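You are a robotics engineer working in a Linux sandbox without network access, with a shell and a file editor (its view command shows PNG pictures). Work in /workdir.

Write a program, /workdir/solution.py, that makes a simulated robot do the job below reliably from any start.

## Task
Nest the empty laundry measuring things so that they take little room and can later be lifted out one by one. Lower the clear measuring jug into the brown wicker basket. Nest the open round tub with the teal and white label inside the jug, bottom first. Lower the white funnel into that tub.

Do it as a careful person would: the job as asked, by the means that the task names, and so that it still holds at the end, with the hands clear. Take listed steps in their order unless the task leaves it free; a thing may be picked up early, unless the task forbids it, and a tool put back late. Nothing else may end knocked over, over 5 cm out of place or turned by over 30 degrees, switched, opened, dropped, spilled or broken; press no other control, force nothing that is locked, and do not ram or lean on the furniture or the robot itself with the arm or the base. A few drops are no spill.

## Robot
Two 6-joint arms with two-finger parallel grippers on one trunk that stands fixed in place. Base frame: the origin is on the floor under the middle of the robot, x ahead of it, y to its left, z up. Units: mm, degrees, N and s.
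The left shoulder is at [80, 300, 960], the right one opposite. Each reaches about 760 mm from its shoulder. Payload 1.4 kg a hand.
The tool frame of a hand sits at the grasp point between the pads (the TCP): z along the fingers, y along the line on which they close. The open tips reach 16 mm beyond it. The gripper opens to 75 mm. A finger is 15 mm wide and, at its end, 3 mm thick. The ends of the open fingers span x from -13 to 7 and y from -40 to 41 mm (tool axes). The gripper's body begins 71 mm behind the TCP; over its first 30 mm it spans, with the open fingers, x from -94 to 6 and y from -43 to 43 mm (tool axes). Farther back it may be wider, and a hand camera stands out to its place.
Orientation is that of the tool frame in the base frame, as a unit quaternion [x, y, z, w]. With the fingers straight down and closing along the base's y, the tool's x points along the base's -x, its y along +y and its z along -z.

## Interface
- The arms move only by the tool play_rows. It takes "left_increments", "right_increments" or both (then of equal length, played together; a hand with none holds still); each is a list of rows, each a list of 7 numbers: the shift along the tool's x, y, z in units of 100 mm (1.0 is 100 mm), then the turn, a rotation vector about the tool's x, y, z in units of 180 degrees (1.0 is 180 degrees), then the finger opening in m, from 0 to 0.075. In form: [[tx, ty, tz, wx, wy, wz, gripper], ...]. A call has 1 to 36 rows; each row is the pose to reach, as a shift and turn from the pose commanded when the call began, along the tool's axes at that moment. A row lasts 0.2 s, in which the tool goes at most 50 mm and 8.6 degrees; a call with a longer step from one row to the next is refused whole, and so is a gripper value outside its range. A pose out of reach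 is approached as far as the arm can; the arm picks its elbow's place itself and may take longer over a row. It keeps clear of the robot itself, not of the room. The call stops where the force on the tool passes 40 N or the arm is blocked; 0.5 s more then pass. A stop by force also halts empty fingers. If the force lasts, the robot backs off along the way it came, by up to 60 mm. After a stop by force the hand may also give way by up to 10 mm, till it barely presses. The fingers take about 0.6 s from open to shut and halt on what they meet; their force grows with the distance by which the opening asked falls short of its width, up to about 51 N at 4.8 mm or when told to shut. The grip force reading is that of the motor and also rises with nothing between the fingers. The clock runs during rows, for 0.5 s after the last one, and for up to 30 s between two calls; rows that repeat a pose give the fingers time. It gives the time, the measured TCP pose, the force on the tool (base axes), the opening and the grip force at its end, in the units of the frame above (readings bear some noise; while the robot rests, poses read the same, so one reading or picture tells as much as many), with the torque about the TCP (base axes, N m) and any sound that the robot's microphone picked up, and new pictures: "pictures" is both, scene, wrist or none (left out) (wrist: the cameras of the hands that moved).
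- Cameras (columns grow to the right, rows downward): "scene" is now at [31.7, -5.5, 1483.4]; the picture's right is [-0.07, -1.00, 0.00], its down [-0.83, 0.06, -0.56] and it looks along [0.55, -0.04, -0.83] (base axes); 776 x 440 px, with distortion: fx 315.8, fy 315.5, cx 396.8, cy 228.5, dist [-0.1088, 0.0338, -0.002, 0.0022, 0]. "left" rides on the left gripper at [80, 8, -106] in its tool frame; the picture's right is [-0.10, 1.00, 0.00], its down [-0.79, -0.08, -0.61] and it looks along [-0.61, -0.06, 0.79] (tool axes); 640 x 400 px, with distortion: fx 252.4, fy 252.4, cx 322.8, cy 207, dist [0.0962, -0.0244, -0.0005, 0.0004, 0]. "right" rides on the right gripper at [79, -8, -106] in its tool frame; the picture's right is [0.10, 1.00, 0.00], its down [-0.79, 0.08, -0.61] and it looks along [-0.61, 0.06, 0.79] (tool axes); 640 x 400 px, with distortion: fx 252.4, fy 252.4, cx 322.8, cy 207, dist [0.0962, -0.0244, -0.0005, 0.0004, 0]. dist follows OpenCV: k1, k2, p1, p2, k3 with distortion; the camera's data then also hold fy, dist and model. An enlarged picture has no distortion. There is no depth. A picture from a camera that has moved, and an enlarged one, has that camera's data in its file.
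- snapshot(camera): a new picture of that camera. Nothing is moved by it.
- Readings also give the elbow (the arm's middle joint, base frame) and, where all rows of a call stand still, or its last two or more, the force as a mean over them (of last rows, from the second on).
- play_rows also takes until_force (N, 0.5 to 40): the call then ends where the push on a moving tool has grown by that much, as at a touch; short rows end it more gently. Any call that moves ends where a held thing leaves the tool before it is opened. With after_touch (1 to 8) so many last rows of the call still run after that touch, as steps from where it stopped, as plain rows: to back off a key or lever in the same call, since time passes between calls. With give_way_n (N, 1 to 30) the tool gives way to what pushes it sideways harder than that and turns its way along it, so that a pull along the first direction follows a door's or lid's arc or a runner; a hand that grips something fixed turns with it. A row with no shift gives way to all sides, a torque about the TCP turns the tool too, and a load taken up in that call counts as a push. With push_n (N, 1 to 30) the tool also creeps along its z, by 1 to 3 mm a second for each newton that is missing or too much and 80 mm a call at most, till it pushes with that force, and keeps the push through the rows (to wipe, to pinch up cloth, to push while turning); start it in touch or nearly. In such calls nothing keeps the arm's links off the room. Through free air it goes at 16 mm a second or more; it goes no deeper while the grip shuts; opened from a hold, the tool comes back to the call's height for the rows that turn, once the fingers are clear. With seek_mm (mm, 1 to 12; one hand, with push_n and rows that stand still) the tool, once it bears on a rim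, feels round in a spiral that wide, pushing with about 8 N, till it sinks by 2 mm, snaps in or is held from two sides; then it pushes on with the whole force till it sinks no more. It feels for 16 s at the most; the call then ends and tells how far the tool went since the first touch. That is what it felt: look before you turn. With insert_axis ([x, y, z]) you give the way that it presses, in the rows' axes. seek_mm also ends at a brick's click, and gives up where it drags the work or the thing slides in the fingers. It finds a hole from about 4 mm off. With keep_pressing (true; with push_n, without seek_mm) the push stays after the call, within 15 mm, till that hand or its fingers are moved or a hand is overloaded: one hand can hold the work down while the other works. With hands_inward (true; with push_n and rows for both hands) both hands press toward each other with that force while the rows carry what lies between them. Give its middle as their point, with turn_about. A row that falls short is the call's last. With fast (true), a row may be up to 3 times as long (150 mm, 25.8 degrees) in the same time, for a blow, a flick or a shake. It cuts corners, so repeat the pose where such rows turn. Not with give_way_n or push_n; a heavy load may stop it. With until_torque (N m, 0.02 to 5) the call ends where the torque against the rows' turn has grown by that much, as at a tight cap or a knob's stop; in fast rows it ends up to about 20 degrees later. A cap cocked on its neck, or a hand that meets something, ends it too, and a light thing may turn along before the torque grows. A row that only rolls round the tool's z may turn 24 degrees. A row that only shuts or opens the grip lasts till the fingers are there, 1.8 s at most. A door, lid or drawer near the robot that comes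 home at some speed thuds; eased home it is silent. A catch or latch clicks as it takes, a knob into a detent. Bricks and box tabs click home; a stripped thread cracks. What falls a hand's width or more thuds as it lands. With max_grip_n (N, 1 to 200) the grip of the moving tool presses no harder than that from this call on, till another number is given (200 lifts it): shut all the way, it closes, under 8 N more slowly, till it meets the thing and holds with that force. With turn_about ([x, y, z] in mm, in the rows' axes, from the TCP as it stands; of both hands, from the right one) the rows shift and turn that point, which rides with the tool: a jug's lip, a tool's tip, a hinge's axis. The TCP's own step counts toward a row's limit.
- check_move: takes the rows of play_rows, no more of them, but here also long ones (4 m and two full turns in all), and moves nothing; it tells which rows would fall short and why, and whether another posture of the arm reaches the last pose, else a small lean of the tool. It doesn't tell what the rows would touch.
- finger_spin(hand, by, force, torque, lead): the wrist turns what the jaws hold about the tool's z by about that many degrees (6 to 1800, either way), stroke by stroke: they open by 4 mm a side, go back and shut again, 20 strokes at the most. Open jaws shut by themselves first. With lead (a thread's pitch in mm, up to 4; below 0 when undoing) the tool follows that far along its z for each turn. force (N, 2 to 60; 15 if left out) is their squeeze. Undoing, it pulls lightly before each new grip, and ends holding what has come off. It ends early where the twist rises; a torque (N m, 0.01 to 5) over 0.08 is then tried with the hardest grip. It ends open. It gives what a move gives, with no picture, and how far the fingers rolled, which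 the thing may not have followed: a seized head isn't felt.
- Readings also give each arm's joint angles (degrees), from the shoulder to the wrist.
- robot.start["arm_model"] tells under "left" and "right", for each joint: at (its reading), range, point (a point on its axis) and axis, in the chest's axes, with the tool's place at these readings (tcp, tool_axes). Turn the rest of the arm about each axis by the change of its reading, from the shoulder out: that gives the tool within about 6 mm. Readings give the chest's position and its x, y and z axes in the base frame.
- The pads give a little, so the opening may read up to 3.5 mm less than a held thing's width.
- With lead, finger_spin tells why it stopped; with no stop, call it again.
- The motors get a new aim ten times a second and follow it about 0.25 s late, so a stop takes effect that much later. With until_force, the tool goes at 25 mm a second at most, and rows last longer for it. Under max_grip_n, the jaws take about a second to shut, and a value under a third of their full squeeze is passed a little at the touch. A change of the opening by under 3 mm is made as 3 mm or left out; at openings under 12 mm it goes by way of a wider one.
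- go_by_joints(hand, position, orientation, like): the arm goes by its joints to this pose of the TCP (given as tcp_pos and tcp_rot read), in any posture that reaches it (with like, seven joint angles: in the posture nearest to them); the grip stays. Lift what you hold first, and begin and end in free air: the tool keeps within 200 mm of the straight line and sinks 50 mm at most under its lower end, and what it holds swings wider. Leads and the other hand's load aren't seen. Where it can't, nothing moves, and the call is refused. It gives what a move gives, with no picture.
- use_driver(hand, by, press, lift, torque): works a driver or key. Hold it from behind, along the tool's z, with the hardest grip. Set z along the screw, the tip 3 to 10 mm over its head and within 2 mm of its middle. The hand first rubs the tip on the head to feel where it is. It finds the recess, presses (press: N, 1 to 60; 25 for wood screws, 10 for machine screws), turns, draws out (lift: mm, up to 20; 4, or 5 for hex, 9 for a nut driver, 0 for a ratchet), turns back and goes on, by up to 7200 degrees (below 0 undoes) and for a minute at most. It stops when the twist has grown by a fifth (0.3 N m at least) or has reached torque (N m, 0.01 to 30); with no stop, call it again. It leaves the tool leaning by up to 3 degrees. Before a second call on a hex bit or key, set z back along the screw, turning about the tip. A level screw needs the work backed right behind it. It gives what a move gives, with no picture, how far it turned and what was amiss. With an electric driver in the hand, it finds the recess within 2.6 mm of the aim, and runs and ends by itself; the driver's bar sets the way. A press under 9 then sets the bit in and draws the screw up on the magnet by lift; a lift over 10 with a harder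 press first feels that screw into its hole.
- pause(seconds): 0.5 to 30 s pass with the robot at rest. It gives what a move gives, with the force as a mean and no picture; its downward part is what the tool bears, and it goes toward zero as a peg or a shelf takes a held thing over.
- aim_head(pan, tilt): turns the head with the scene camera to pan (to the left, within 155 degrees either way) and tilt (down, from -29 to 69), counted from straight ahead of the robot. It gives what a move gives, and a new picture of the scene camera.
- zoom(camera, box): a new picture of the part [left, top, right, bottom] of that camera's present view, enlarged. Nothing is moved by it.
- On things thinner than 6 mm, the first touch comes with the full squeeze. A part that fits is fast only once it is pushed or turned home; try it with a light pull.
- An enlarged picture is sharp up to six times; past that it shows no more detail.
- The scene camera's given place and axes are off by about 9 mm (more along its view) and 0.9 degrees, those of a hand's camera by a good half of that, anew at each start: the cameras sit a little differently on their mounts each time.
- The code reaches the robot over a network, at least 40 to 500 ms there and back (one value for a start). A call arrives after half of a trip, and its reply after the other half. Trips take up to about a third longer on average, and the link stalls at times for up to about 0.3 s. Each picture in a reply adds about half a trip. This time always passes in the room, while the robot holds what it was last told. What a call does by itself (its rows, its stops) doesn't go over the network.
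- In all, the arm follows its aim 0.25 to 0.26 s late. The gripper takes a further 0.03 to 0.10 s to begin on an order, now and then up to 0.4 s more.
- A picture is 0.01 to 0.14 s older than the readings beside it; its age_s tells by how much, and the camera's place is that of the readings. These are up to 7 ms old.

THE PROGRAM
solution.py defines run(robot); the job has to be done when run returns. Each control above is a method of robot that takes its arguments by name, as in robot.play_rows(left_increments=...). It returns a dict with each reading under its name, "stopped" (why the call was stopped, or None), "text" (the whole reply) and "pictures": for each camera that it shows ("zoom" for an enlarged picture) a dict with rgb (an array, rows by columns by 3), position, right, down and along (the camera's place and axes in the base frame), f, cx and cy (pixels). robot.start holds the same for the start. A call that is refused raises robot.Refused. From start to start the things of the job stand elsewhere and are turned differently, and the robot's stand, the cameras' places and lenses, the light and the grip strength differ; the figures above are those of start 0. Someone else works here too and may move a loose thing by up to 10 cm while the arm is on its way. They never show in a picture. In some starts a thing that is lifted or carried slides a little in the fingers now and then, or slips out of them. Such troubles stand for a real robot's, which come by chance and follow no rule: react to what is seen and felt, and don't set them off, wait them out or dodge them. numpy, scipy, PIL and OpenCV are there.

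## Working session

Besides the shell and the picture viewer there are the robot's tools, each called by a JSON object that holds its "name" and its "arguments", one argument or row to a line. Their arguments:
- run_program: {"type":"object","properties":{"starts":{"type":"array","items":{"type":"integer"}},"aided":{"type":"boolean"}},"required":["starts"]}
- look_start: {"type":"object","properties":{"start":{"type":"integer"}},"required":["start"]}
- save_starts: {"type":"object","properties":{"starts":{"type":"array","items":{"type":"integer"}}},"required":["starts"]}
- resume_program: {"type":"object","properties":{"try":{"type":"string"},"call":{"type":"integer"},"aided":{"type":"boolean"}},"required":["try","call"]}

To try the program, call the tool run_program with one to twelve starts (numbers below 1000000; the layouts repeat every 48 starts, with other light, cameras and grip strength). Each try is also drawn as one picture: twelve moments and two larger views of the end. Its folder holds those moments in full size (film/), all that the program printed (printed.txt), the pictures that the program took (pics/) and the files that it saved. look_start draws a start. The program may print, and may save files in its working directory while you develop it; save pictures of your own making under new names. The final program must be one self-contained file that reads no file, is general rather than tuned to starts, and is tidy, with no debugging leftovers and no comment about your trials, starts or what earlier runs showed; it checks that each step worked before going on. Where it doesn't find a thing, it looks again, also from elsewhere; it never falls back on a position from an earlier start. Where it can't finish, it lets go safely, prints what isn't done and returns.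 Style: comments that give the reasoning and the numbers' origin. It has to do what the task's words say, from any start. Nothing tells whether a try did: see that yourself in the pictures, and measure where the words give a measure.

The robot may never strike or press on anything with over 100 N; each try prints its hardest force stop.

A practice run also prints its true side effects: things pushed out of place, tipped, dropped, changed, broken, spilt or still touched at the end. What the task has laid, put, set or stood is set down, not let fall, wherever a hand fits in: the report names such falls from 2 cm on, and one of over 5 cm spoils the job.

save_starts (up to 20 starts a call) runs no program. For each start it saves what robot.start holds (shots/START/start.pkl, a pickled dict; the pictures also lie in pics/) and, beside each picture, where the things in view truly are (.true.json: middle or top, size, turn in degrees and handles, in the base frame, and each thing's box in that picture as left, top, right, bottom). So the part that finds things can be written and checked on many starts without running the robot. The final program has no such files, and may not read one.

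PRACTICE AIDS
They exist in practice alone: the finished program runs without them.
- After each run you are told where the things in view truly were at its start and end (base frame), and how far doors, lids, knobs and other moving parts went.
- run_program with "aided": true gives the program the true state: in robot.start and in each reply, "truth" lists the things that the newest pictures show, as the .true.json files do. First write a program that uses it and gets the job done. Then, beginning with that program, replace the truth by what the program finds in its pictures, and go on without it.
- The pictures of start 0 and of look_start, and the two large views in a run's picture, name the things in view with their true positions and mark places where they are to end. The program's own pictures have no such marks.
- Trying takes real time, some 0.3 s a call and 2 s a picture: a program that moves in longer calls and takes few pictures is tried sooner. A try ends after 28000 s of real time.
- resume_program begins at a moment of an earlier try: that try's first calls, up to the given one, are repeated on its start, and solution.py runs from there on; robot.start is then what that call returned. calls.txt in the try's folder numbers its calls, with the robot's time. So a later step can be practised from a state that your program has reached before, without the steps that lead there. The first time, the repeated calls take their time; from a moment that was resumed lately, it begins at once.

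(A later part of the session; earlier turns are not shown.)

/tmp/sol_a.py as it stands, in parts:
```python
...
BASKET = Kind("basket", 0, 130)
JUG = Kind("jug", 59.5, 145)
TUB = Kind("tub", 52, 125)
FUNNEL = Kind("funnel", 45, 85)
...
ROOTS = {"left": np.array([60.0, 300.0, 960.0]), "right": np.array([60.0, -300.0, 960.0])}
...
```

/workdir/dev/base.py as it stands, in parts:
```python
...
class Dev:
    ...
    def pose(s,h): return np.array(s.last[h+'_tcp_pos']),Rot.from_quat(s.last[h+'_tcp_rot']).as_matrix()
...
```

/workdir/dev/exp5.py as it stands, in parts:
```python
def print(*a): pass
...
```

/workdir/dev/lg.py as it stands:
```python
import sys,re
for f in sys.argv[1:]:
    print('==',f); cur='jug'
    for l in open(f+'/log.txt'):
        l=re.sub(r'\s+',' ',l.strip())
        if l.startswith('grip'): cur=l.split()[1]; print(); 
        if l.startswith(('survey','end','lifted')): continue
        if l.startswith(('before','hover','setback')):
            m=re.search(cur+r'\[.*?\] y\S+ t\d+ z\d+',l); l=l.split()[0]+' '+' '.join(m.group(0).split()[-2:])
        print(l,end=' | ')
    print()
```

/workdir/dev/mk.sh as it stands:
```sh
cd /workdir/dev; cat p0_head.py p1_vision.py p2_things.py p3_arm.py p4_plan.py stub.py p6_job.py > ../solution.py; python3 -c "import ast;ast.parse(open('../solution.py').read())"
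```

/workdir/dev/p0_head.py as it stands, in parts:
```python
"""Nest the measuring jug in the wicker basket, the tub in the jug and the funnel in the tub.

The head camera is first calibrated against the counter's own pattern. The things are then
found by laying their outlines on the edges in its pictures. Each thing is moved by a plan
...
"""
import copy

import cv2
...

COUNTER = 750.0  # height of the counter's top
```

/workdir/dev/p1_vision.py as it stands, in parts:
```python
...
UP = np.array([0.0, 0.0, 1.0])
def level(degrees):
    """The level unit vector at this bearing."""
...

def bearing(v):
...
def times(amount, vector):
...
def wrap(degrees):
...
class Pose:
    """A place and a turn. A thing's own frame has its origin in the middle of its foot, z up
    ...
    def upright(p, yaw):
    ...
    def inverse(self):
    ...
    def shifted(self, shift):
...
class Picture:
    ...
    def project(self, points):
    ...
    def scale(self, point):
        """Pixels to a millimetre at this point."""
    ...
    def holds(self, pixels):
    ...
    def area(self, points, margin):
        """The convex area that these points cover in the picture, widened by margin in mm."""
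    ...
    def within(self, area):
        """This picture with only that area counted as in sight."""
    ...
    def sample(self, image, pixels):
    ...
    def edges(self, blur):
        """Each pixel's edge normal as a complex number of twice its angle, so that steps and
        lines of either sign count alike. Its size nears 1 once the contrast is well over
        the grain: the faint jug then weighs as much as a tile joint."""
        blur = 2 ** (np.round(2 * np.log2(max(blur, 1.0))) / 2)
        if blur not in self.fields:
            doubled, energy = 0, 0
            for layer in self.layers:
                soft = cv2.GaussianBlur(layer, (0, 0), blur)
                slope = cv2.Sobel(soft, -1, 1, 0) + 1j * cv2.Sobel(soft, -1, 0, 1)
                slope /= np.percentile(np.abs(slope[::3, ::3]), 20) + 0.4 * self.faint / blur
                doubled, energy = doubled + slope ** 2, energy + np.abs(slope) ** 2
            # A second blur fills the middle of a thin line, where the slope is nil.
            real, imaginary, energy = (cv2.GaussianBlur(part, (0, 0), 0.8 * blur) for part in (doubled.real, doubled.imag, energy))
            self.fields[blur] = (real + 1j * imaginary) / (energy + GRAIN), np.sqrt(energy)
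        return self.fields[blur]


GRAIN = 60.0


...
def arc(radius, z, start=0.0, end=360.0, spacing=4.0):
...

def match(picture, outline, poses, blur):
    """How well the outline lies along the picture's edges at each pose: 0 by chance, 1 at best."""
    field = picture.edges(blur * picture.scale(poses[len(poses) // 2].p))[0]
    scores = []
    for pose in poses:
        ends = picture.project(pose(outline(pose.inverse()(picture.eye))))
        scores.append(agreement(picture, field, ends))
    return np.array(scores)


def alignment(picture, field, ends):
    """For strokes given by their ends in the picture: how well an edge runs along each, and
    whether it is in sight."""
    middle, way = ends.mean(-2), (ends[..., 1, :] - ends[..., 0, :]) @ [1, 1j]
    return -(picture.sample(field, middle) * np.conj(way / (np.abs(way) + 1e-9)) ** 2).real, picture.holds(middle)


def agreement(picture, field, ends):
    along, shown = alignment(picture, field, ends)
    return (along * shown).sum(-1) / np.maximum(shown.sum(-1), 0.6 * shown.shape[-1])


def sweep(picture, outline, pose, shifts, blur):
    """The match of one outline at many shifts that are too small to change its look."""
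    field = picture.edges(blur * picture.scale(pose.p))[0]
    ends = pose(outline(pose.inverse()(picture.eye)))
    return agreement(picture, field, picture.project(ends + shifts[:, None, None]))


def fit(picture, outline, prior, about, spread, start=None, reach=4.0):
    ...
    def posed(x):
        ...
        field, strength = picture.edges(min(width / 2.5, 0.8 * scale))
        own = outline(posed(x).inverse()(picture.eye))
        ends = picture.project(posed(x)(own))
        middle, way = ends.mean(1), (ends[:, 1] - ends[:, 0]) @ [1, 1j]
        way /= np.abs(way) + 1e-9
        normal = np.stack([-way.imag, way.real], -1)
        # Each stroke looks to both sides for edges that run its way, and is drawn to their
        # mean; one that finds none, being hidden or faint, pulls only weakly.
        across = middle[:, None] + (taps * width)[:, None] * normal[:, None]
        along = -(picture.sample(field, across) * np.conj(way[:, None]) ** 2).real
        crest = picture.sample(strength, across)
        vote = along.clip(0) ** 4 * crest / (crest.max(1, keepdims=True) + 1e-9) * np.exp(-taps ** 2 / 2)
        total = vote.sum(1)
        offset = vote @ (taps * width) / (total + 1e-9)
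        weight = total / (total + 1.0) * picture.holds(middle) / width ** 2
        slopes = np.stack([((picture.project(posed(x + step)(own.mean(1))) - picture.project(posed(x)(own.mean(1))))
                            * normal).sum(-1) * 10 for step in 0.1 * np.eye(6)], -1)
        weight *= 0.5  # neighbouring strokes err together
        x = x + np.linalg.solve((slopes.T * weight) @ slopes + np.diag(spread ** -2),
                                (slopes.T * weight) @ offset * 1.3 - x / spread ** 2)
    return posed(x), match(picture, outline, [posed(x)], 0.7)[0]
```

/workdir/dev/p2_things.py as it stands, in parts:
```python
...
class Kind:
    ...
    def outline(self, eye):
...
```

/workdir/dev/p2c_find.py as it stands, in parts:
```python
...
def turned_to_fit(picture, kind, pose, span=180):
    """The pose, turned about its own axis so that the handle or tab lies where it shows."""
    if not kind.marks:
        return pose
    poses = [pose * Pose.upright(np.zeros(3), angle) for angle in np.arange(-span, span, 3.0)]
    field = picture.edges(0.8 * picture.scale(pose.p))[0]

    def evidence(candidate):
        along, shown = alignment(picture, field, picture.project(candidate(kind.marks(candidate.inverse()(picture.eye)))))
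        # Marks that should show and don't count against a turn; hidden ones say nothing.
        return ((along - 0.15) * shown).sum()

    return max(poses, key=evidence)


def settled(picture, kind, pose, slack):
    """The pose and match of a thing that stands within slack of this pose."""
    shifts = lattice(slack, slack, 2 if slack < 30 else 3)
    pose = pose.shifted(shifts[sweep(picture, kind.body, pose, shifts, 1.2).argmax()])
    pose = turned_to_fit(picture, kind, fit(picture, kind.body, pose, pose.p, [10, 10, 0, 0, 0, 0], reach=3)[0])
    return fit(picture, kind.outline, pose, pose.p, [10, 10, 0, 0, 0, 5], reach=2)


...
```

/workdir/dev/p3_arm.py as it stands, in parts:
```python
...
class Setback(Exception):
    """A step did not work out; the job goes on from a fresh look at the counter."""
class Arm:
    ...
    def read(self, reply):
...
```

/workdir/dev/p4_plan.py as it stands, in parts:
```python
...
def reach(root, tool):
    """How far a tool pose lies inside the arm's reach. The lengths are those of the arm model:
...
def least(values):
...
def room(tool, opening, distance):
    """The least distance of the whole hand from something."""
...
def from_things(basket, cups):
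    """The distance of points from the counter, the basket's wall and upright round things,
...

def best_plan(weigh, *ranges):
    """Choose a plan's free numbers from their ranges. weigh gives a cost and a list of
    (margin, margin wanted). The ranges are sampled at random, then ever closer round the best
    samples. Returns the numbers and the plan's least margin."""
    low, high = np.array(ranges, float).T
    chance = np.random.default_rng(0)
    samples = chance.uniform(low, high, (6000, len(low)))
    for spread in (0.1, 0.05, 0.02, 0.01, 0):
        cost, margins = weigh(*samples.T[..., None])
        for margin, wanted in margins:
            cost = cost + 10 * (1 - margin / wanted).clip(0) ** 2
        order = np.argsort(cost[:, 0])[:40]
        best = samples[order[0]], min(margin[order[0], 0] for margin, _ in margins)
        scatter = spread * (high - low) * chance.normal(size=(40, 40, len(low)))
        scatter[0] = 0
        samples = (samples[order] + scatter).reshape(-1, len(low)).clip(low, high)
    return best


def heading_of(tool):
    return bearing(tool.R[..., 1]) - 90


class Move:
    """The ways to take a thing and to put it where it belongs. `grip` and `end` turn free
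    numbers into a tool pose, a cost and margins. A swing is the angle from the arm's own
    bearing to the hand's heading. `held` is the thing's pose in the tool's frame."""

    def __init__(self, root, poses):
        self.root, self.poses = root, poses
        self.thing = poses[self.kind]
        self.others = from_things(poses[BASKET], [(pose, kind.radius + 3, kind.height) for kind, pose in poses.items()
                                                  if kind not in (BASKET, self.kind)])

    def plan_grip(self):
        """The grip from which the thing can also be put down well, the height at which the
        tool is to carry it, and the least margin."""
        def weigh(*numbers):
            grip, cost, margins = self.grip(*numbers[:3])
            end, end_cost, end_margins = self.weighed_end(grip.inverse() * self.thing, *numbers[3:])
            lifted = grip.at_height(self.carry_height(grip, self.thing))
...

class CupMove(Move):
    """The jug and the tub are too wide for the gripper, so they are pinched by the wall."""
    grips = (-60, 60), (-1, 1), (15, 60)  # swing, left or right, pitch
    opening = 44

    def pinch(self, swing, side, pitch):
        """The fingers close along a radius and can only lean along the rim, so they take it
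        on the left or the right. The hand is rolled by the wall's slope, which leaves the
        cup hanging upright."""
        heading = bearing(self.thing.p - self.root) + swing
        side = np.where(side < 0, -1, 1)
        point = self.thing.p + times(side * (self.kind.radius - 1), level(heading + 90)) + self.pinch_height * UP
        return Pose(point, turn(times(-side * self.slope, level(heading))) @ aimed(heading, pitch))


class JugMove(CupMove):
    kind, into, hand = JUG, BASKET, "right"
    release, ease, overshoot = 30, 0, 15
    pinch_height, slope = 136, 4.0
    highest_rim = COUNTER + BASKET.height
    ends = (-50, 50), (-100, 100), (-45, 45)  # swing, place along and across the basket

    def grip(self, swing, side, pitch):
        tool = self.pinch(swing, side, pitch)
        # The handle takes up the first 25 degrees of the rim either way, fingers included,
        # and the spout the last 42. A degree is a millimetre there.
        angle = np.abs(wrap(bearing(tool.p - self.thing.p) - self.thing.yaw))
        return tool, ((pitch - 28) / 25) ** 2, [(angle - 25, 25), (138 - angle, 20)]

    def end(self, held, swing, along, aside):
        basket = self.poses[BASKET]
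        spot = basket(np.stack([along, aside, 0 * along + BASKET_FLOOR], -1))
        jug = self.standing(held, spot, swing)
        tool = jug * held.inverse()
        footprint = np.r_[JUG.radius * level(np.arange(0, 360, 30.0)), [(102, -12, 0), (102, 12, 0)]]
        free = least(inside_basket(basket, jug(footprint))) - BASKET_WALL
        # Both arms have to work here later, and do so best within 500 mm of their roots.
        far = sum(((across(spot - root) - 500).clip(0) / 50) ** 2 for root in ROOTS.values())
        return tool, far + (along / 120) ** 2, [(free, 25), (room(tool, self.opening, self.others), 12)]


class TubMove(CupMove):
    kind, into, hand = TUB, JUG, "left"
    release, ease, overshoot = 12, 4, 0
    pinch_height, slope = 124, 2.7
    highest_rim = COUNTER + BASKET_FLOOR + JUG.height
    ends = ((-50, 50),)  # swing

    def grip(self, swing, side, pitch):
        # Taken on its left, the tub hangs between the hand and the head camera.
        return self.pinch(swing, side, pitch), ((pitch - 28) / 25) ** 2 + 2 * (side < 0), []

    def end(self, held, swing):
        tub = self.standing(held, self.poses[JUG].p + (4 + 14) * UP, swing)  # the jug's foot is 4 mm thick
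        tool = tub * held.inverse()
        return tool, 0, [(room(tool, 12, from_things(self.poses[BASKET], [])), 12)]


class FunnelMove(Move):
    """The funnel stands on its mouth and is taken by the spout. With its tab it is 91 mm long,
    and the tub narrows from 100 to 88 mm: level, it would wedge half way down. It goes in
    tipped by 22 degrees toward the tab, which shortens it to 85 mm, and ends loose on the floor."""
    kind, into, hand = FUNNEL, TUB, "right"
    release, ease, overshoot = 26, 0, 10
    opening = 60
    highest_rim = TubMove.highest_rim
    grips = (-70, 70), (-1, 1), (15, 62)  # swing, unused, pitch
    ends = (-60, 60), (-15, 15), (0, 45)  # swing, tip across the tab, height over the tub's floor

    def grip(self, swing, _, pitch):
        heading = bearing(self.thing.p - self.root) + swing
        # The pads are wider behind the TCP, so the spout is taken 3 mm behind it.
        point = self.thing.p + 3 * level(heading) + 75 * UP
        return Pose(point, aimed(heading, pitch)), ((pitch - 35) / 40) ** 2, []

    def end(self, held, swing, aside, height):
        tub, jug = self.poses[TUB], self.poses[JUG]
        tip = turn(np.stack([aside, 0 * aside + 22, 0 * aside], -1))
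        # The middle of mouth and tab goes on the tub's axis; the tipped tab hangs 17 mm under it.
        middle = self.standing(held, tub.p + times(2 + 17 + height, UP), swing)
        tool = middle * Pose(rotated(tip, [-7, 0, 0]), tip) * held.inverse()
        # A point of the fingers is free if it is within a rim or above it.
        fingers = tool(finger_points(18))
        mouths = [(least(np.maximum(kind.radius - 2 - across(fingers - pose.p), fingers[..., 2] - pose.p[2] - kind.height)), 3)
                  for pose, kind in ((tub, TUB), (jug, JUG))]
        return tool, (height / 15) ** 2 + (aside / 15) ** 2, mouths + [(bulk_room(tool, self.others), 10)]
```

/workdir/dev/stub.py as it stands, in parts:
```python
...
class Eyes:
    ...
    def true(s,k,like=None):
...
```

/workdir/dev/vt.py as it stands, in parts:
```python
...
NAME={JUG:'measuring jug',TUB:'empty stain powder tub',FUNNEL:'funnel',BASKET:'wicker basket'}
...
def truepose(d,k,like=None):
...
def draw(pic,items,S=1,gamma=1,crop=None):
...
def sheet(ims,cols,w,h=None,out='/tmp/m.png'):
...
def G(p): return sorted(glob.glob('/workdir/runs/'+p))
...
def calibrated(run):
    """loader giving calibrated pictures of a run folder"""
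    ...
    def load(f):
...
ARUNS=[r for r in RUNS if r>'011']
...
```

View /workdir/runs/013_start58/film.png

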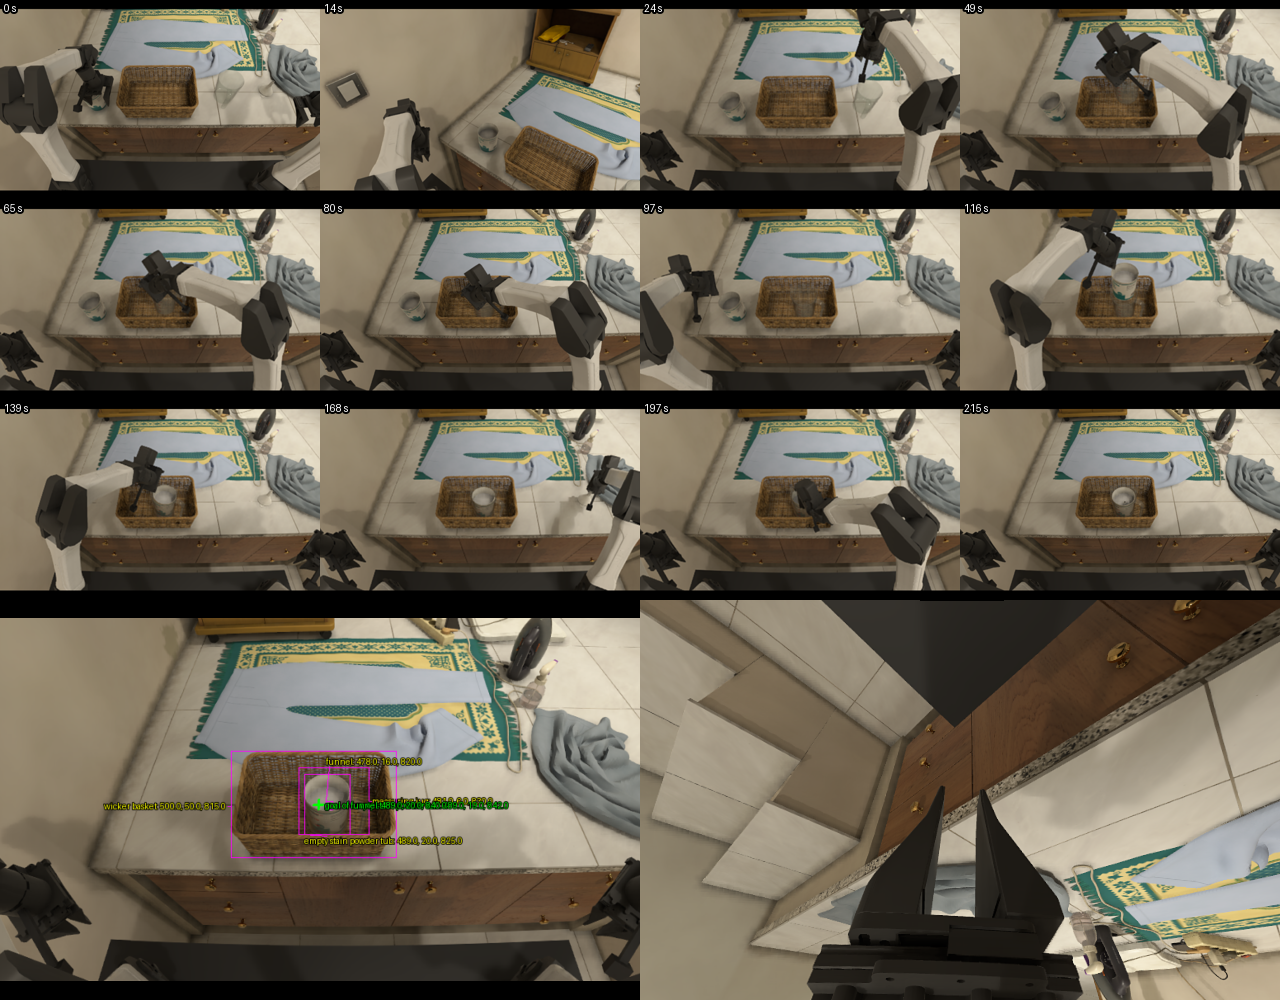

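```bash
cd /workdir/dev && python3 lg.py ../runs/013_start5[168] && python3 t13.py
```

```text
== ../runs/013_start51

grip jug [ 551. -110. 886.] 60 12 | short 0.3 [-0.9 0.1 0.3] | gap 7.7 | hover t2 z895 | off [-3.8 -9.3 -3.8] tilt 0 yaw -13 | short 0.4 [0.7 1.5 0.4] | before t3 z756 | 
grip tub [434. 513. 874.] 33 25 | short -0.3 [ 0.1 0.1 -0.3] | gap 4.2 | hover t1 z917 | off [ 4. -6.7 -2.4] tilt 0 yaw 6 | hover t1 z926 | off [-0.3 -0.3 0.3] tilt 0 yaw 0 | short 0.2 [ 0.9 -1.1 0.2] | before t1 z775 | 
grip funnel [ 483. -388. 824.] 50 3 | short 2.0 [ 0.5 -0. 2. ] | gap 15.4 | hover t19 z909 | off [ -2.6 -10.1 -8. ] tilt 22 yaw 1 | hover t19 z917 | off [-0.3 -0.1 -1.3] tilt 22 yaw 0 | short 3.5 [1.2 1.7 3.5] | before t20 z806 | 
== ../runs/013_start56

grip jug [ 457. -276. 886.] 35 15 | SETBACK the jug is no longer where it was seen | setback t0 z750 | 
grip jug [ 510. -338. 886.] 34 12 | short -1.4 [ 0.1 -0.4 -1.4] | gap 4.6 | hover t2 z896 | off [-0.8 0.9 -0.6] tilt 0 yaw 2 | short 1.1 [1.4 2.9 1.1] | before t3 z756 | 
grip tub [526. 407. 874.] 38 25 | short -0.9 [ 0.2 -0.3 -0.9] | gap 4.9 | hover t1 z913 | off [ 2.7 0.3 -3.7] tilt 0 yaw 2 | short 0.5 [ 1.9 -1. 0.5] | before t1 z776 | 
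grip funnel [ 502. -571. 824.] 61 3 | short 0.7 [ 0.5 -0. 0.7] | gap 15.4 | hover t23 z915 | off [ 0.5 0.3 -1.4] tilt 22 yaw 0 | short 0.8 [2.7 1.9 0.8] | before t22 z765 | 
== ../runs/013_start58

grip jug [ 548. -233. 886.] 37 13 | short -1.1 [-1. 0.4 -1.1] | gap 3.1 | hover t3 z896 | off [-0.4 2.6 1. ] tilt 0 yaw -2 | short 1.9 [0.9 2. 1.9] | before t3 z757 | 
grip tub [468. 415. 874.] 35 25 | short -1.4 [ 0.4 -0.3 -1.4] | gap 2.9 | hover t4 z909 | off [ 1.3 -3. -5.8] tilt 1 yaw 1 | short -3.7 [ 0.7 -0.6 -3.7] | before t3 z770 | 
grip funnel [ 559. -532. 824.] 37 3 | short 0.4 [ 0.6 -0.2 0.4] | gap 15.5 | hover t23 z923 | off [-1.5 1.6 3.3] tilt 22 yaw -1 | short -2.7 [ 2.9 2.6 -2.7] | before t23 z801 | 
49 tub prior[ 0. -3.  6.] t4 | [ 1.1 -0.5 -0.7] t4 y3 0.88 | [ 1.5 -0.6 -1.2] t4 y3 0.88
50 tub prior[-4. -4.  4.] t1 | [ 0.8 -1.3 -0. ] t1 y-5 0.82 | [ 1.3 -1.3 -0.9] t1 y-4 0.83
50 fun prior[-6. -4.  1.] t25 | [-0.4 -0.8 -0.4] t26 y-1 0.57 | [ 0.6 -0.8 -1.8] t26 y-1 0.58 tub [ 0.2 -1.3  0. ] 0.72
51 tub prior[-4.  6.  2.] t1 | [ 1.5 -1.9 -0.6] t1 y-4 0.81 | [ 2.  -1.8 -1.3] t1 y-4 0.81
51 fun prior[ 3. 10.  8.] t19 | [-7.5 -2.6  5.5] t24 y-1 0.60 | [-4.  -2.1  1.4] t23 y-1 0.61 tub [-0.3 -2.1  0. ] 0.86
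56 tub prior[-3. -1.  4.] t1 | [ 2.5 -2.  -1.4] t1 y-1 0.83 | [ 2.9 -2.  -1.9] t1 y-1 0.84
56 fun prior[-0. -0.  2.] t23 | [ 2.6 -4.9  1.3] t19 y-25 0.46 | [ 2.9 -5.2  0.7] t19 y-25 0.46 tub [ 0.1 -1.9  0. ] 0.70
58 tub prior[-1.  3.  6.] t4 | [ 2.1 -0.8 -1.1] t4 y-0 0.80 | [ 2.6 -0.8 -1.7] t4 y-0 0.81
58 fun prior[ 2. -2. -3.] t23 | [-40.9  -3.8   1.7] t17 y23 0.53 | [-40.   -3.8   0.3] t17 y23 0.53 tub [-1.6  0.5 -0. ] 0.35
66 tub prior[-5. -2.  8.] t2 | [ 1.7 -1.1  4.2] t6 y-7 0.79 | [ 3.2 -0.9  2.7] t6 y-6 0.80
66 fun prior[ 2. 14. 10.] t17 | [-6.9 -1.9  6.4] t18 y2 0.42 | [-0.1 -0.8 -0.3] t18 y1 0.47 tub [-0.4 -0.9  0. ] 0.68
73 tub prior[2. 1. 1.] t0 | [ 0.7 -1.4 -1.2] t0 y-1 0.88 | [ 1.  -1.3 -1.5] t0 y-0 0.88
73 fun prior[ 2. -8. -2.] t23 | [-2.7 -1.8 -2.2] t25 y0 0.32 | [-2.  -1.6 -3.3] t25 y0 0.33 tub [-0.3 -1.5 -0. ] 0.68
```

```bash
cd /workdir/dev && cat > t15.py <<'E'
from vt import *
ims=[]
for r in ARUNS:
    L=calibrated(r); fs=G(r+'/*z_basket.pkl')
    d,p=L(fs[-1]); T=truepose(d,TUB)
    if T.p[2]<755 or T.p[2]>770: continue
    t=d['truth'][NAME[FUNNEL]]
    print(r,p.rgb.shape,round(p.scale(T.p),2),t['centre'],t['yaw'],t['tilt'],T.p)
    ims.append(draw(p,[],S=2,crop=(T.p+100*UP,85)))
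sheet(ims[:6],3,420)
E
python3 t15.py
```

```text
011_start50 (443, 776, 3) 1.34 [449.0, 24.0, 820.0] 65.0 18 [443.  14. 762.]
013_start51 (443, 776, 3) 1.22 [509.0, 132.0, 820.0] 168.0 18 [520. 131. 762.]
013_start56 (443, 776, 3) 1.22 [505.0, 23.0, 820.0] 70.0 18 [503.  11. 762.]
013_start58 (443, 776, 3) 1.21 [478.0, 16.0, 820.0] -173.0 18 [489.  20. 762.]
013_start66 (443, 776, 3) 1.26 [615.0, 53.0, 820.0] -88.0 17 [614.  65. 762.]
013_start73 (443, 776, 3) 1.23 [418.0, 110.0, 820.0] 135.0 19 [424. 100. 762.]
```

View /tmp/m.png

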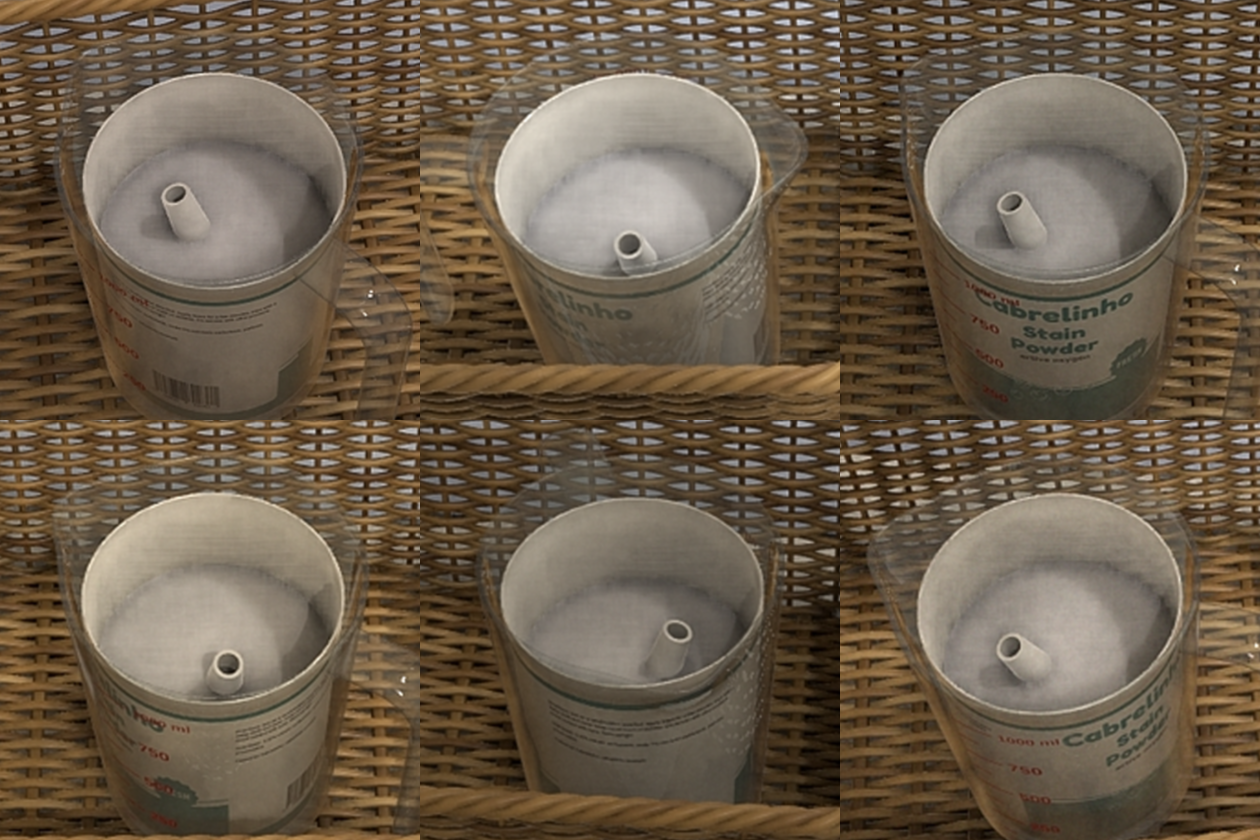

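```bash
cd /workdir/dev && cp p4_plan.py old_p4.py && cp p6_job.py old_p6.py && python3 - <<'E'
import re
s=open('p1_vision.py').read()
s=s.replace('''(energy + GRAIN), np.sqrt(energy)
        return self.fields[blur]


GRAIN = 60.0
''','''(energy + 60), np.sqrt(energy)
        return self.fields[blur]
''')
a=s.index('def match('); b=s.index('def alignment')
s=s[:a]+s[b:]
s=s.replace('''def agreement(picture, field, ends):
    along, shown = alignment(picture, field, ends)
    return (along * shown).sum(-1) / np.maximum(shown.sum(-1), 0.6 * shown.shape[-1])


def sweep(picture, outline, pose, shifts, blur):
    """The match of one outline at many shifts that are too small to change its look."""
    field = picture.edges(blur * picture.scale(pose.p))[0]
    ends = pose(outline(pose.inverse()(picture.eye)))
    return agreement(picture, field, picture.project(ends + shifts[:, None, None]))
''','''def sweep(picture, outline, pose, shifts, blur):
    """The match of an outline at many shifts that are too small to change its look: 0 by
    chance, 1 at best. An outline that is mostly hidden can't match well."""
    along, shown = alignment(picture, outline, pose, blur, shifts[:, None, None])
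    return (along * shown).sum(-1) / np.maximum(shown.sum(-1), 0.6 * shown.shape[-1])
''')
a=s.index('def alignment'); b=s.index('def sweep')
s=s[:a]+'''def alignment(picture, outline, pose, blur, shifts=0):
    """How well an edge runs along each stroke, and whether the stroke is in sight. The
    picture is blurred by so many mm, which is about how far an edge may lie off."""
    field = picture.edges(blur * picture.scale(pose.p))[0]
    ends = picture.project(pose(outline(pose.inverse()(picture.eye))) + shifts)
    middle, way = ends.mean(-2), (ends[..., 1, :] - ends[..., 0, :]) @ [1, 1j]
    return -(picture.sample(field, middle) * np.conj(way / (np.abs(way) + 1e-9)) ** 2).real, picture.holds(middle)


'''+s[b:]
s=s.replace("return posed(x), match(picture, outline, [posed(x)], 0.7)[0]","return posed(x), sweep(picture, outline, posed(x), np.zeros((1, 3)), 0.7)[0]")
s=s.replace("across = middle[:, None] + (taps","beside = middle[:, None] + (taps").replace("picture.sample(field, across)","picture.sample(field, beside)").replace("picture.sample(strength, across)","picture.sample(strength, beside)")
open('p1_vision.py','w').write(s)

s=open('p2c_find.py').read()
s=s.replace('''    field = picture.edges(0.8 * picture.scale(pose.p))[0]

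    def evidence(candidate):
        along, shown = alignment(picture, field, picture.project(candidate(kind.marks(candidate.inverse()(picture.eye)))))
''','''
    def evidence(candidate):
        along, shown = alignment(picture, kind.marks, candidate, 0.8)
''')
s=s.replace("SZ=5\n","").replace("SZ","6")
s=s.replace('''def settled(picture, kind, pose, slack):
    """The pose and match of a thing that stands within slack of this pose."""''','''def settled(picture, kind, pose, slack, span=180):
    """The pose and match of a thing that stands within slack (mm) and span (degrees) of this pose."""''')
s=s.replace("[10, 10, 0, 0, 0, 0], reach=3)[0])","[10, 10, 0, 0, 0, 0], reach=3)[0], span)")
s+='''

def still_there(before, now, kind, pose):
    """Whether the edges by which a thing was found in one picture still show in a later one."""
    (then, seen), (still, shown) = (alignment(picture, kind.outline, pose, 1.2) for picture in (before, now))
    weight = then.clip(0) * seen * shown
    # The 2 keeps a thing that is all but hidden from counting as gone.
    return (weight @ still + 2) / (weight @ then + 2)


def spout_hole(picture, tub):
    """How much darker than its surroundings the darkest small spot in the tub's mouth is.
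    The hole in the funnel's spout is all that shows there, and is 9 mm wide."""
    size = int(12 * picture.scale(tub.p)) | 1
    soft = cv2.GaussianBlur(picture.layers[0], (0, 0), 1.2 * picture.scale(tub.p))
    spots = cv2.morphologyEx(soft, cv2.MORPH_BLACKHAT, np.ones((size, size)))
    return (spots * picture.within(picture.area(tub(arc(TUB.radius - 6, TUB.height)[:, 0]), 0)).clear).max()
'''
open('p2c_find.py','w').write(s)

s=open('p4_plan.py').read()
a=s.index('def best_plan')
s=s[:a]+'''def best_plan(weigh, *ranges):
    """Choose a plan's free numbers from their ranges. weigh gives a cost and a list of
    (margin, margin wanted). The ranges are sampled at random, then ever closer round the best
    samples. Returns the numbers, their cost and their least margin."""
    low, high = np.array(ranges, float).T
    chance = np.random.default_rng(0)
    samples = chance.uniform(low, high, (8000, len(low)))
    for spread in (0.1, 0.05, 0.02, 0.01, 0):
        cost, margins = weigh(*samples.T[..., None])
        for margin, wanted in margins:
            cost = cost + 10 * (1 - margin / wanted).clip(0) ** 2
        order = np.argsort(cost[:, 0])[:40]
        best = samples[order[0]], cost[order[0], 0], min(margin[order[0], 0] for margin, _ in margins)
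        scatter = spread * (high - low) * chance.normal(size=(40, 40, len(low)))
        scatter[0] = 0
        samples = (samples[order] + scatter).reshape(-1, len(low)).clip(low, high)
    return best


def heading_of(tool):
    return bearing(tool.R[..., 1]) - 90


def in_sight(tool, point):
    """How far the gripper's body and the wrist keep off the head camera's line to a point."""
    line = (point - HEAD) / np.linalg.norm(point - HEAD, axis=-1, keepdims=True)
    return least(np.linalg.norm(np.cross(tool([(-44, 0, -110), (-44, 0, -200)]) - HEAD, line), axis=-1) - 55)


class Move:
    """A plan for one arm to take a thing and to put it where it belongs. `grip_at` and `end_at`
    turn free numbers into a tool pose, a cost and margins. A swing is the angle from the arm's
    own bearing to the hand's heading. `held` is the thing's pose in the tool's frame."""

    def __init__(self, arm, poses):
        self.arm, self.root, self.thing = arm, arm.root, poses[self.kind]
        self.among(poses)
        numbers, self.cost, self.margin = best_plan(self.weighed, *self.grips, *self.ends)
        self.grip, self.numbers = self.grip_at(*numbers[:3])[0], numbers[3:]

    def among(self, poses):
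        self.poses = poses
        self.others = from_things(poses[BASKET], [(pose, kind.radius + 3, kind.height) for kind, pose in poses.items()
                                                  if kind not in (BASKET, self.kind)])

    def weighed(self, *numbers):
        """A grip is only as good as the way of putting the thing down that it allows."""
        grip, cost, margins = self.grip_at(*numbers[:3])
        held = grip.inverse() * self.thing
        end_cost, end_margins = self.weighed_end(held, *numbers[3:])
        return cost + end_cost + (numbers[0] / 60) ** 2, margins + end_margins + [
            (reach(self.root, grip), 25), (reach(self.root, self.over(grip, held)), 25),
            (room(grip, self.opening, self.others), 12)]

    def weighed_end(self, held, *numbers):
        end, cost, margins = self.end_at(held, *numbers)
        beside = self.beside(end, held)
        hidden = (self.kind.radius - in_sight(beside, (beside * held)([0, 0, self.kind.height / 2]))).clip(0)
        return cost + (numbers[0] / 60) ** 2 + (hidden / 25) ** 2, margins + [
            (reach(self.root, tool), 25) for tool in (end, self.over(end, held), beside)]

    def end(self, held):
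        """The tool's pose at which to let go. The plan is kept as long as it has room."""
        if min(margin.min() for margin, _ in self.weighed_end(held, *self.numbers[:, None, None])[1]) < 1:
            self.numbers, _, margin = best_plan(lambda *numbers: self.weighed_end(held, *numbers), *self.ends)
            if margin < -3:
                raise Setback(f"the {self.kind.name} can't be brought into the {self.into.name} as it is held")
        return Pose(*(part[0] for part in vars(self.end_at(held, *self.numbers[:, None])[0]).values()))

    def over(self, tool, held):
        """This pose at the height at which the thing's foot passes 20 mm over the highest rim."""
        thing = tool * held
        droop = self.kind.radius * np.sin(np.radians(thing.tilt))
        return tool.shifted(times(self.highest_rim + 20 + droop - thing.p[..., 2], UP))

    def beside(self, end, held):
        """Where the head camera sees both the held thing and the place that it is to go."""
        return self.over(end, held).shifted([0, np.sign(self.root[1]) * 90, 0])

    def standing(self, held, spot, swing):
        """The held thing upright at spot, turned so as to give the hand this swing."""
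        return Pose.upright(spot, bearing(spot - self.root) + swing - heading_of(held.inverse()))


'''+s[s.index('class CupMove'):]
s=s.replace("def grip(self","def grip_at(self").replace("def end(self, held, swing","def end_at(self, held, swing")
s=s.replace('kind, into, hand = JUG, BASKET, "right"','kind, into = JUG, BASKET').replace('kind, into, hand = TUB, JUG, "left"','kind, into = TUB, JUG').replace('kind, into, hand = FUNNEL, TUB, "right"','kind, into = FUNNEL, TUB')
s=s.replace('''        # Taken on its left, the tub hangs between the hand and the head camera.
        return self.pinch(swing, side, pitch), ((pitch - 28) / 25) ** 2 + 2 * (side < 0), []''','''        return self.pinch(swing, side, pitch), ((pitch - 28) / 25) ** 2, []''')
s=s.replace('''    ends = (-60, 60), (-15, 15), (0, 45)  # swing, tip across the tab, height over the tub's floor''','''    # Swing, tab up or down, tip across the tab, height over the tub's floor.
    ends = (-60, 60), (-1, 1), (-15, 15), (0, 40)''')
s=s.replace("def end_at(self, held, swing, aside, height):","def end_at(self, held, swing, way, aside, height):").replace("0 * aside + 22, 0 * aside]","np.where(way < 0, -22, 22), 0 * aside]")
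open('p4_plan.py','w').write(s)
s=open('p0_head.py').read()
s=s.replace("COUNTER = 750.0  # height of the counter's top\n","COUNTER = 750.0  # height of the counter's top\nHEAD = np.array([32.0, 0.0, 1483.0])  # about where the head camera is\n")
open('p0_head.py','w').write(s)
E
cat > t8.py <<'E'
from vt import *
import json,time
def layout(s):
    T={}
    for f in glob.glob(f'../shots/{s}/**/*.true.json',recursive=True):
        j=json.load(open(f)); j=j['things'] if isinstance(j,dict) and 'things' in j else j
        for t in j: T[t['name']]=t
    out={}
    for k,n in NAME.items():
        if n not in T: return None
        t=T[n]; c=np.array(t['centre']); c[2]=750
        out[k]=Pose.upright(c-{JUG:15,FUNNEL:7.5}.get(k,0)*level(t['yaw']),t['yaw'])
    return out
def desc(root,T): 
    return f"sw{wrap(heading_of(T)-bearing(T.p-root)):4.0f} p{180-T.tilt:3.0f}"
class A:
    def __init__(s,h): s.hand=h; s.root=ROOTS[h]
if __name__=='__main__':
  for s in range(30):
    P=layout(s)
    if not P: continue
    o=f'{s:2d}'; t0=time.time()
    for M in (JugMove,TubMove,FunnelMove):
        m=min((M(A(h),P) for h in ROOTS),key=lambda m:m.cost); g=m.grip; r=m.root; held=g.inverse()*P[M.kind]; e=m.end(held); P[M.kind]=e*held
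        b=m.beside(e,held); v=in_sight(b,(b*held)([0,0,M.kind.height/2]))[0]
        o+=f' |{m.arm.hand[0]} {desc(r,g)}>{desc(r,e)} m{m.margin:3.0f} v{v:3.0f}'
    print(o,'way',int(np.sign(m.numbers[1])),'drop',round(m.numbers[3]),f'{time.time()-t0:.0f}s')
E
python3 t8.py
```

```text
 0 |r sw -32 p 40>sw  17 p 40 m 24 v103 |l sw  -6 p 34>sw   1 p 34 m 25 v 90 |r sw  51 p 62>sw  50 p 45 m  3 v 20 way 1 drop 16 1s
 1 |r sw -36 p 33>sw -20 p 33 m 19 v 86 |l sw  -0 p 37>sw  -2 p 37 m 25 v 90 |r sw  66 p 58>sw  13 p 37 m  3 v 24 way 1 drop 5 1s
 2 |r sw  -8 p 35>sw  14 p 35 m 20 v102 |l sw  -7 p 32>sw  -2 p 32 m 25 v 91 |r sw  27 p 54>sw   0 p 32 m  3 v 35 way 1 drop 0 1s
 3 |r sw  31 p 60>sw  40 p 60 m  9 v 31 |l sw  -7 p 37>sw   4 p 37 m 25 v 94 |r sw  36 p 30>sw  13 p 52 m  3 v 30 way -1 drop 40 2s
 4 |r sw  -0 p 40>sw -12 p 40 m 20 v 87 |l sw   2 p 44>sw   4 p 44 m 25 v 82 |r sw -23 p 58>sw -20 p 41 m  3 v 45 way 1 drop 11 2s
 5 |r sw  50 p 35>sw  -2 p 35 m 24 v 96 |l sw  -6 p 37>sw   3 p 37 m 25 v 87 |r sw -69 p 56>sw   2 p 40 m  3 v 54 way 1 drop 9 2s
 6 |r sw  52 p 38>sw   1 p 38 m 24 v 89 |l sw  -7 p 28>sw  -7 p 28 m 45 v 97 |r sw -51 p 56>sw  -9 p 38 m  3 v 43 way 1 drop 5 2s
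 7 |r sw  -7 p 38>sw   5 p 38 m 23 v 99 |l sw  -6 p 37>sw   4 p 37 m 25 v 86 |r sw -11 p 55>sw -15 p 36 m  3 v 48 way 1 drop 3 1s
 8 |r sw -39 p 38>sw -46 p 38 m 18 v 59 |l sw  -6 p 40>sw   5 p 40 m 25 v 83 |r sw  23 p 62>sw  16 p 40 m  7 v 36 way 1 drop 0 1s
 9 |r sw -18 p 45>sw   8 p 45 m 17 v 98 |l sw  -6 p 44>sw   7 p 44 m 25 v 80 |r sw  48 p 62>sw  38 p 43 m  3 v 25 way 1 drop 9 1s
10 |r sw -31 p 41>sw  10 p 41 m 23 v100 |l sw  -7 p 35>sw   2 p 35 m 25 v 90 |r sw -13 p 37>sw -10 p 59 m  3 v  6 way 1 drop 27 1s
11 |r sw  27 p 46>sw   6 p 46 m 13 v 91 |l sw  -7 p 30>sw  -4 p 30 m 25 v 98 |r sw  36 p 59>sw  35 p 43 m  3 v 11 way 1 drop 13 1s
12 |r sw  -3 p 36>sw   3 p 36 m 24 v 99 |l sw   5 p 39>sw  -6 p 39 m 25 v 90 |r sw  29 p 58>sw   8 p 36 m  5 v 34 way 1 drop 1 1s
13 |r sw -47 p 46>sw  -5 p 46 m 12 v 85 |l sw  15 p 50>sw  -5 p 50 m 11 v 87 |r sw  26 p 57>sw  50 p 46 m  3 v 20 way 1 drop 23 1s
14 |r sw -36 p 30>sw -25 p 30 m 23 v 81 |l sw  -7 p 28>sw  -6 p 28 m 28 v 95 |r sw -16 p 54>sw  -0 p 36 m  3 v 47 way 1 drop 3 1s
16 |r sw  -0 p 39>sw  -4 p 39 m 23 v 87 |l sw  -7 p 28>sw  -6 p 28 m 29 v 99 |r sw  16 p 58>sw -13 p 40 m  3 v 40 way 1 drop 6 1s
17 |r sw -32 p 43>sw  12 p 43 m 20 v102 |l sw   3 p 43>sw   1 p 43 m 25 v 84 |r sw  20 p 62>sw  28 p 41 m  4 v 31 way 1 drop 1 1s
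18 |r sw  -0 p 60>sw -24 p 60 m  9 v 49 |l sw  -6 p 49>sw   9 p 49 m 14 v 78 |r sw  37 p 60>sw -27 p 59 m  3 v 24 way 1 drop 36 2s
19 |r sw   5 p 47>sw  -0 p 47 m 12 v 89 |l sw  -7 p 40>sw   5 p 40 m 25 v 87 |r sw -41 p 55>sw -25 p 44 m  3 v 44 way 1 drop 22 2s
22 |r sw -49 p 39>sw  -5 p 39 m 14 v 89 |l sw  -6 p 32>sw  -1 p 32 m 25 v 94 |r sw -26 p 57>sw -14 p 39 m  3 v 44 way 1 drop 6 2s
23 |r sw  15 p 35>sw  -4 p 35 m 23 v 94 |l sw  -6 p 36>sw   3 p 36 m 25 v 88 |r sw  58 p 62>sw  45 p 44 m  3 v 19 way 1 drop 16 2s
24 |r sw   1 p 31>sw -30 p 31 m 16 v 77 |l sw  -7 p 28>sw  -6 p 28 m 25 v 97 |r sw -27 p 54>sw  -8 p 36 m  3 v 46 way 1 drop 3 1s
25 |r sw  43 p 36>sw  -8 p 36 m 24 v 83 |l sw  -4 p 30>sw  -7 p 30 m 25 v 97 |r sw -28 p 25>sw  36 p 48 m  3 v 37 way 1 drop 25 1s
26 |r sw -49 p 45>sw   1 p 45 m 12 v 92 |l sw   8 p 44>sw  -6 p 44 m 24 v 90 |r sw  19 p 59>sw  38 p 43 m  3 v 18 way 1 drop 13 1s
27 |r sw  -8 p 47>sw   3 p 47 m 11 v 85 |l sw  -7 p 28>sw  -6 p 28 m 36 v101 |r sw  43 p 62>sw -17 p 46 m  3 v 34 way 1 drop 21 1s
28 |r sw  14 p 44>sw   6 p 44 m 19 v 98 |l sw  -5 p 44>sw   8 p 44 m 25 v 79 |r sw  36 p 62>sw  37 p 43 m  3 v 26 way 1 drop 8 1s
29 |r sw -19 p 40>sw   6 p 40 m 25 v 95 |l sw  -7 p 31>sw  -2 p 31 m 25 v 95 |r sw   9 p 30>sw  12 p 51 m  3 v 45 way 1 drop 32 1s
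```

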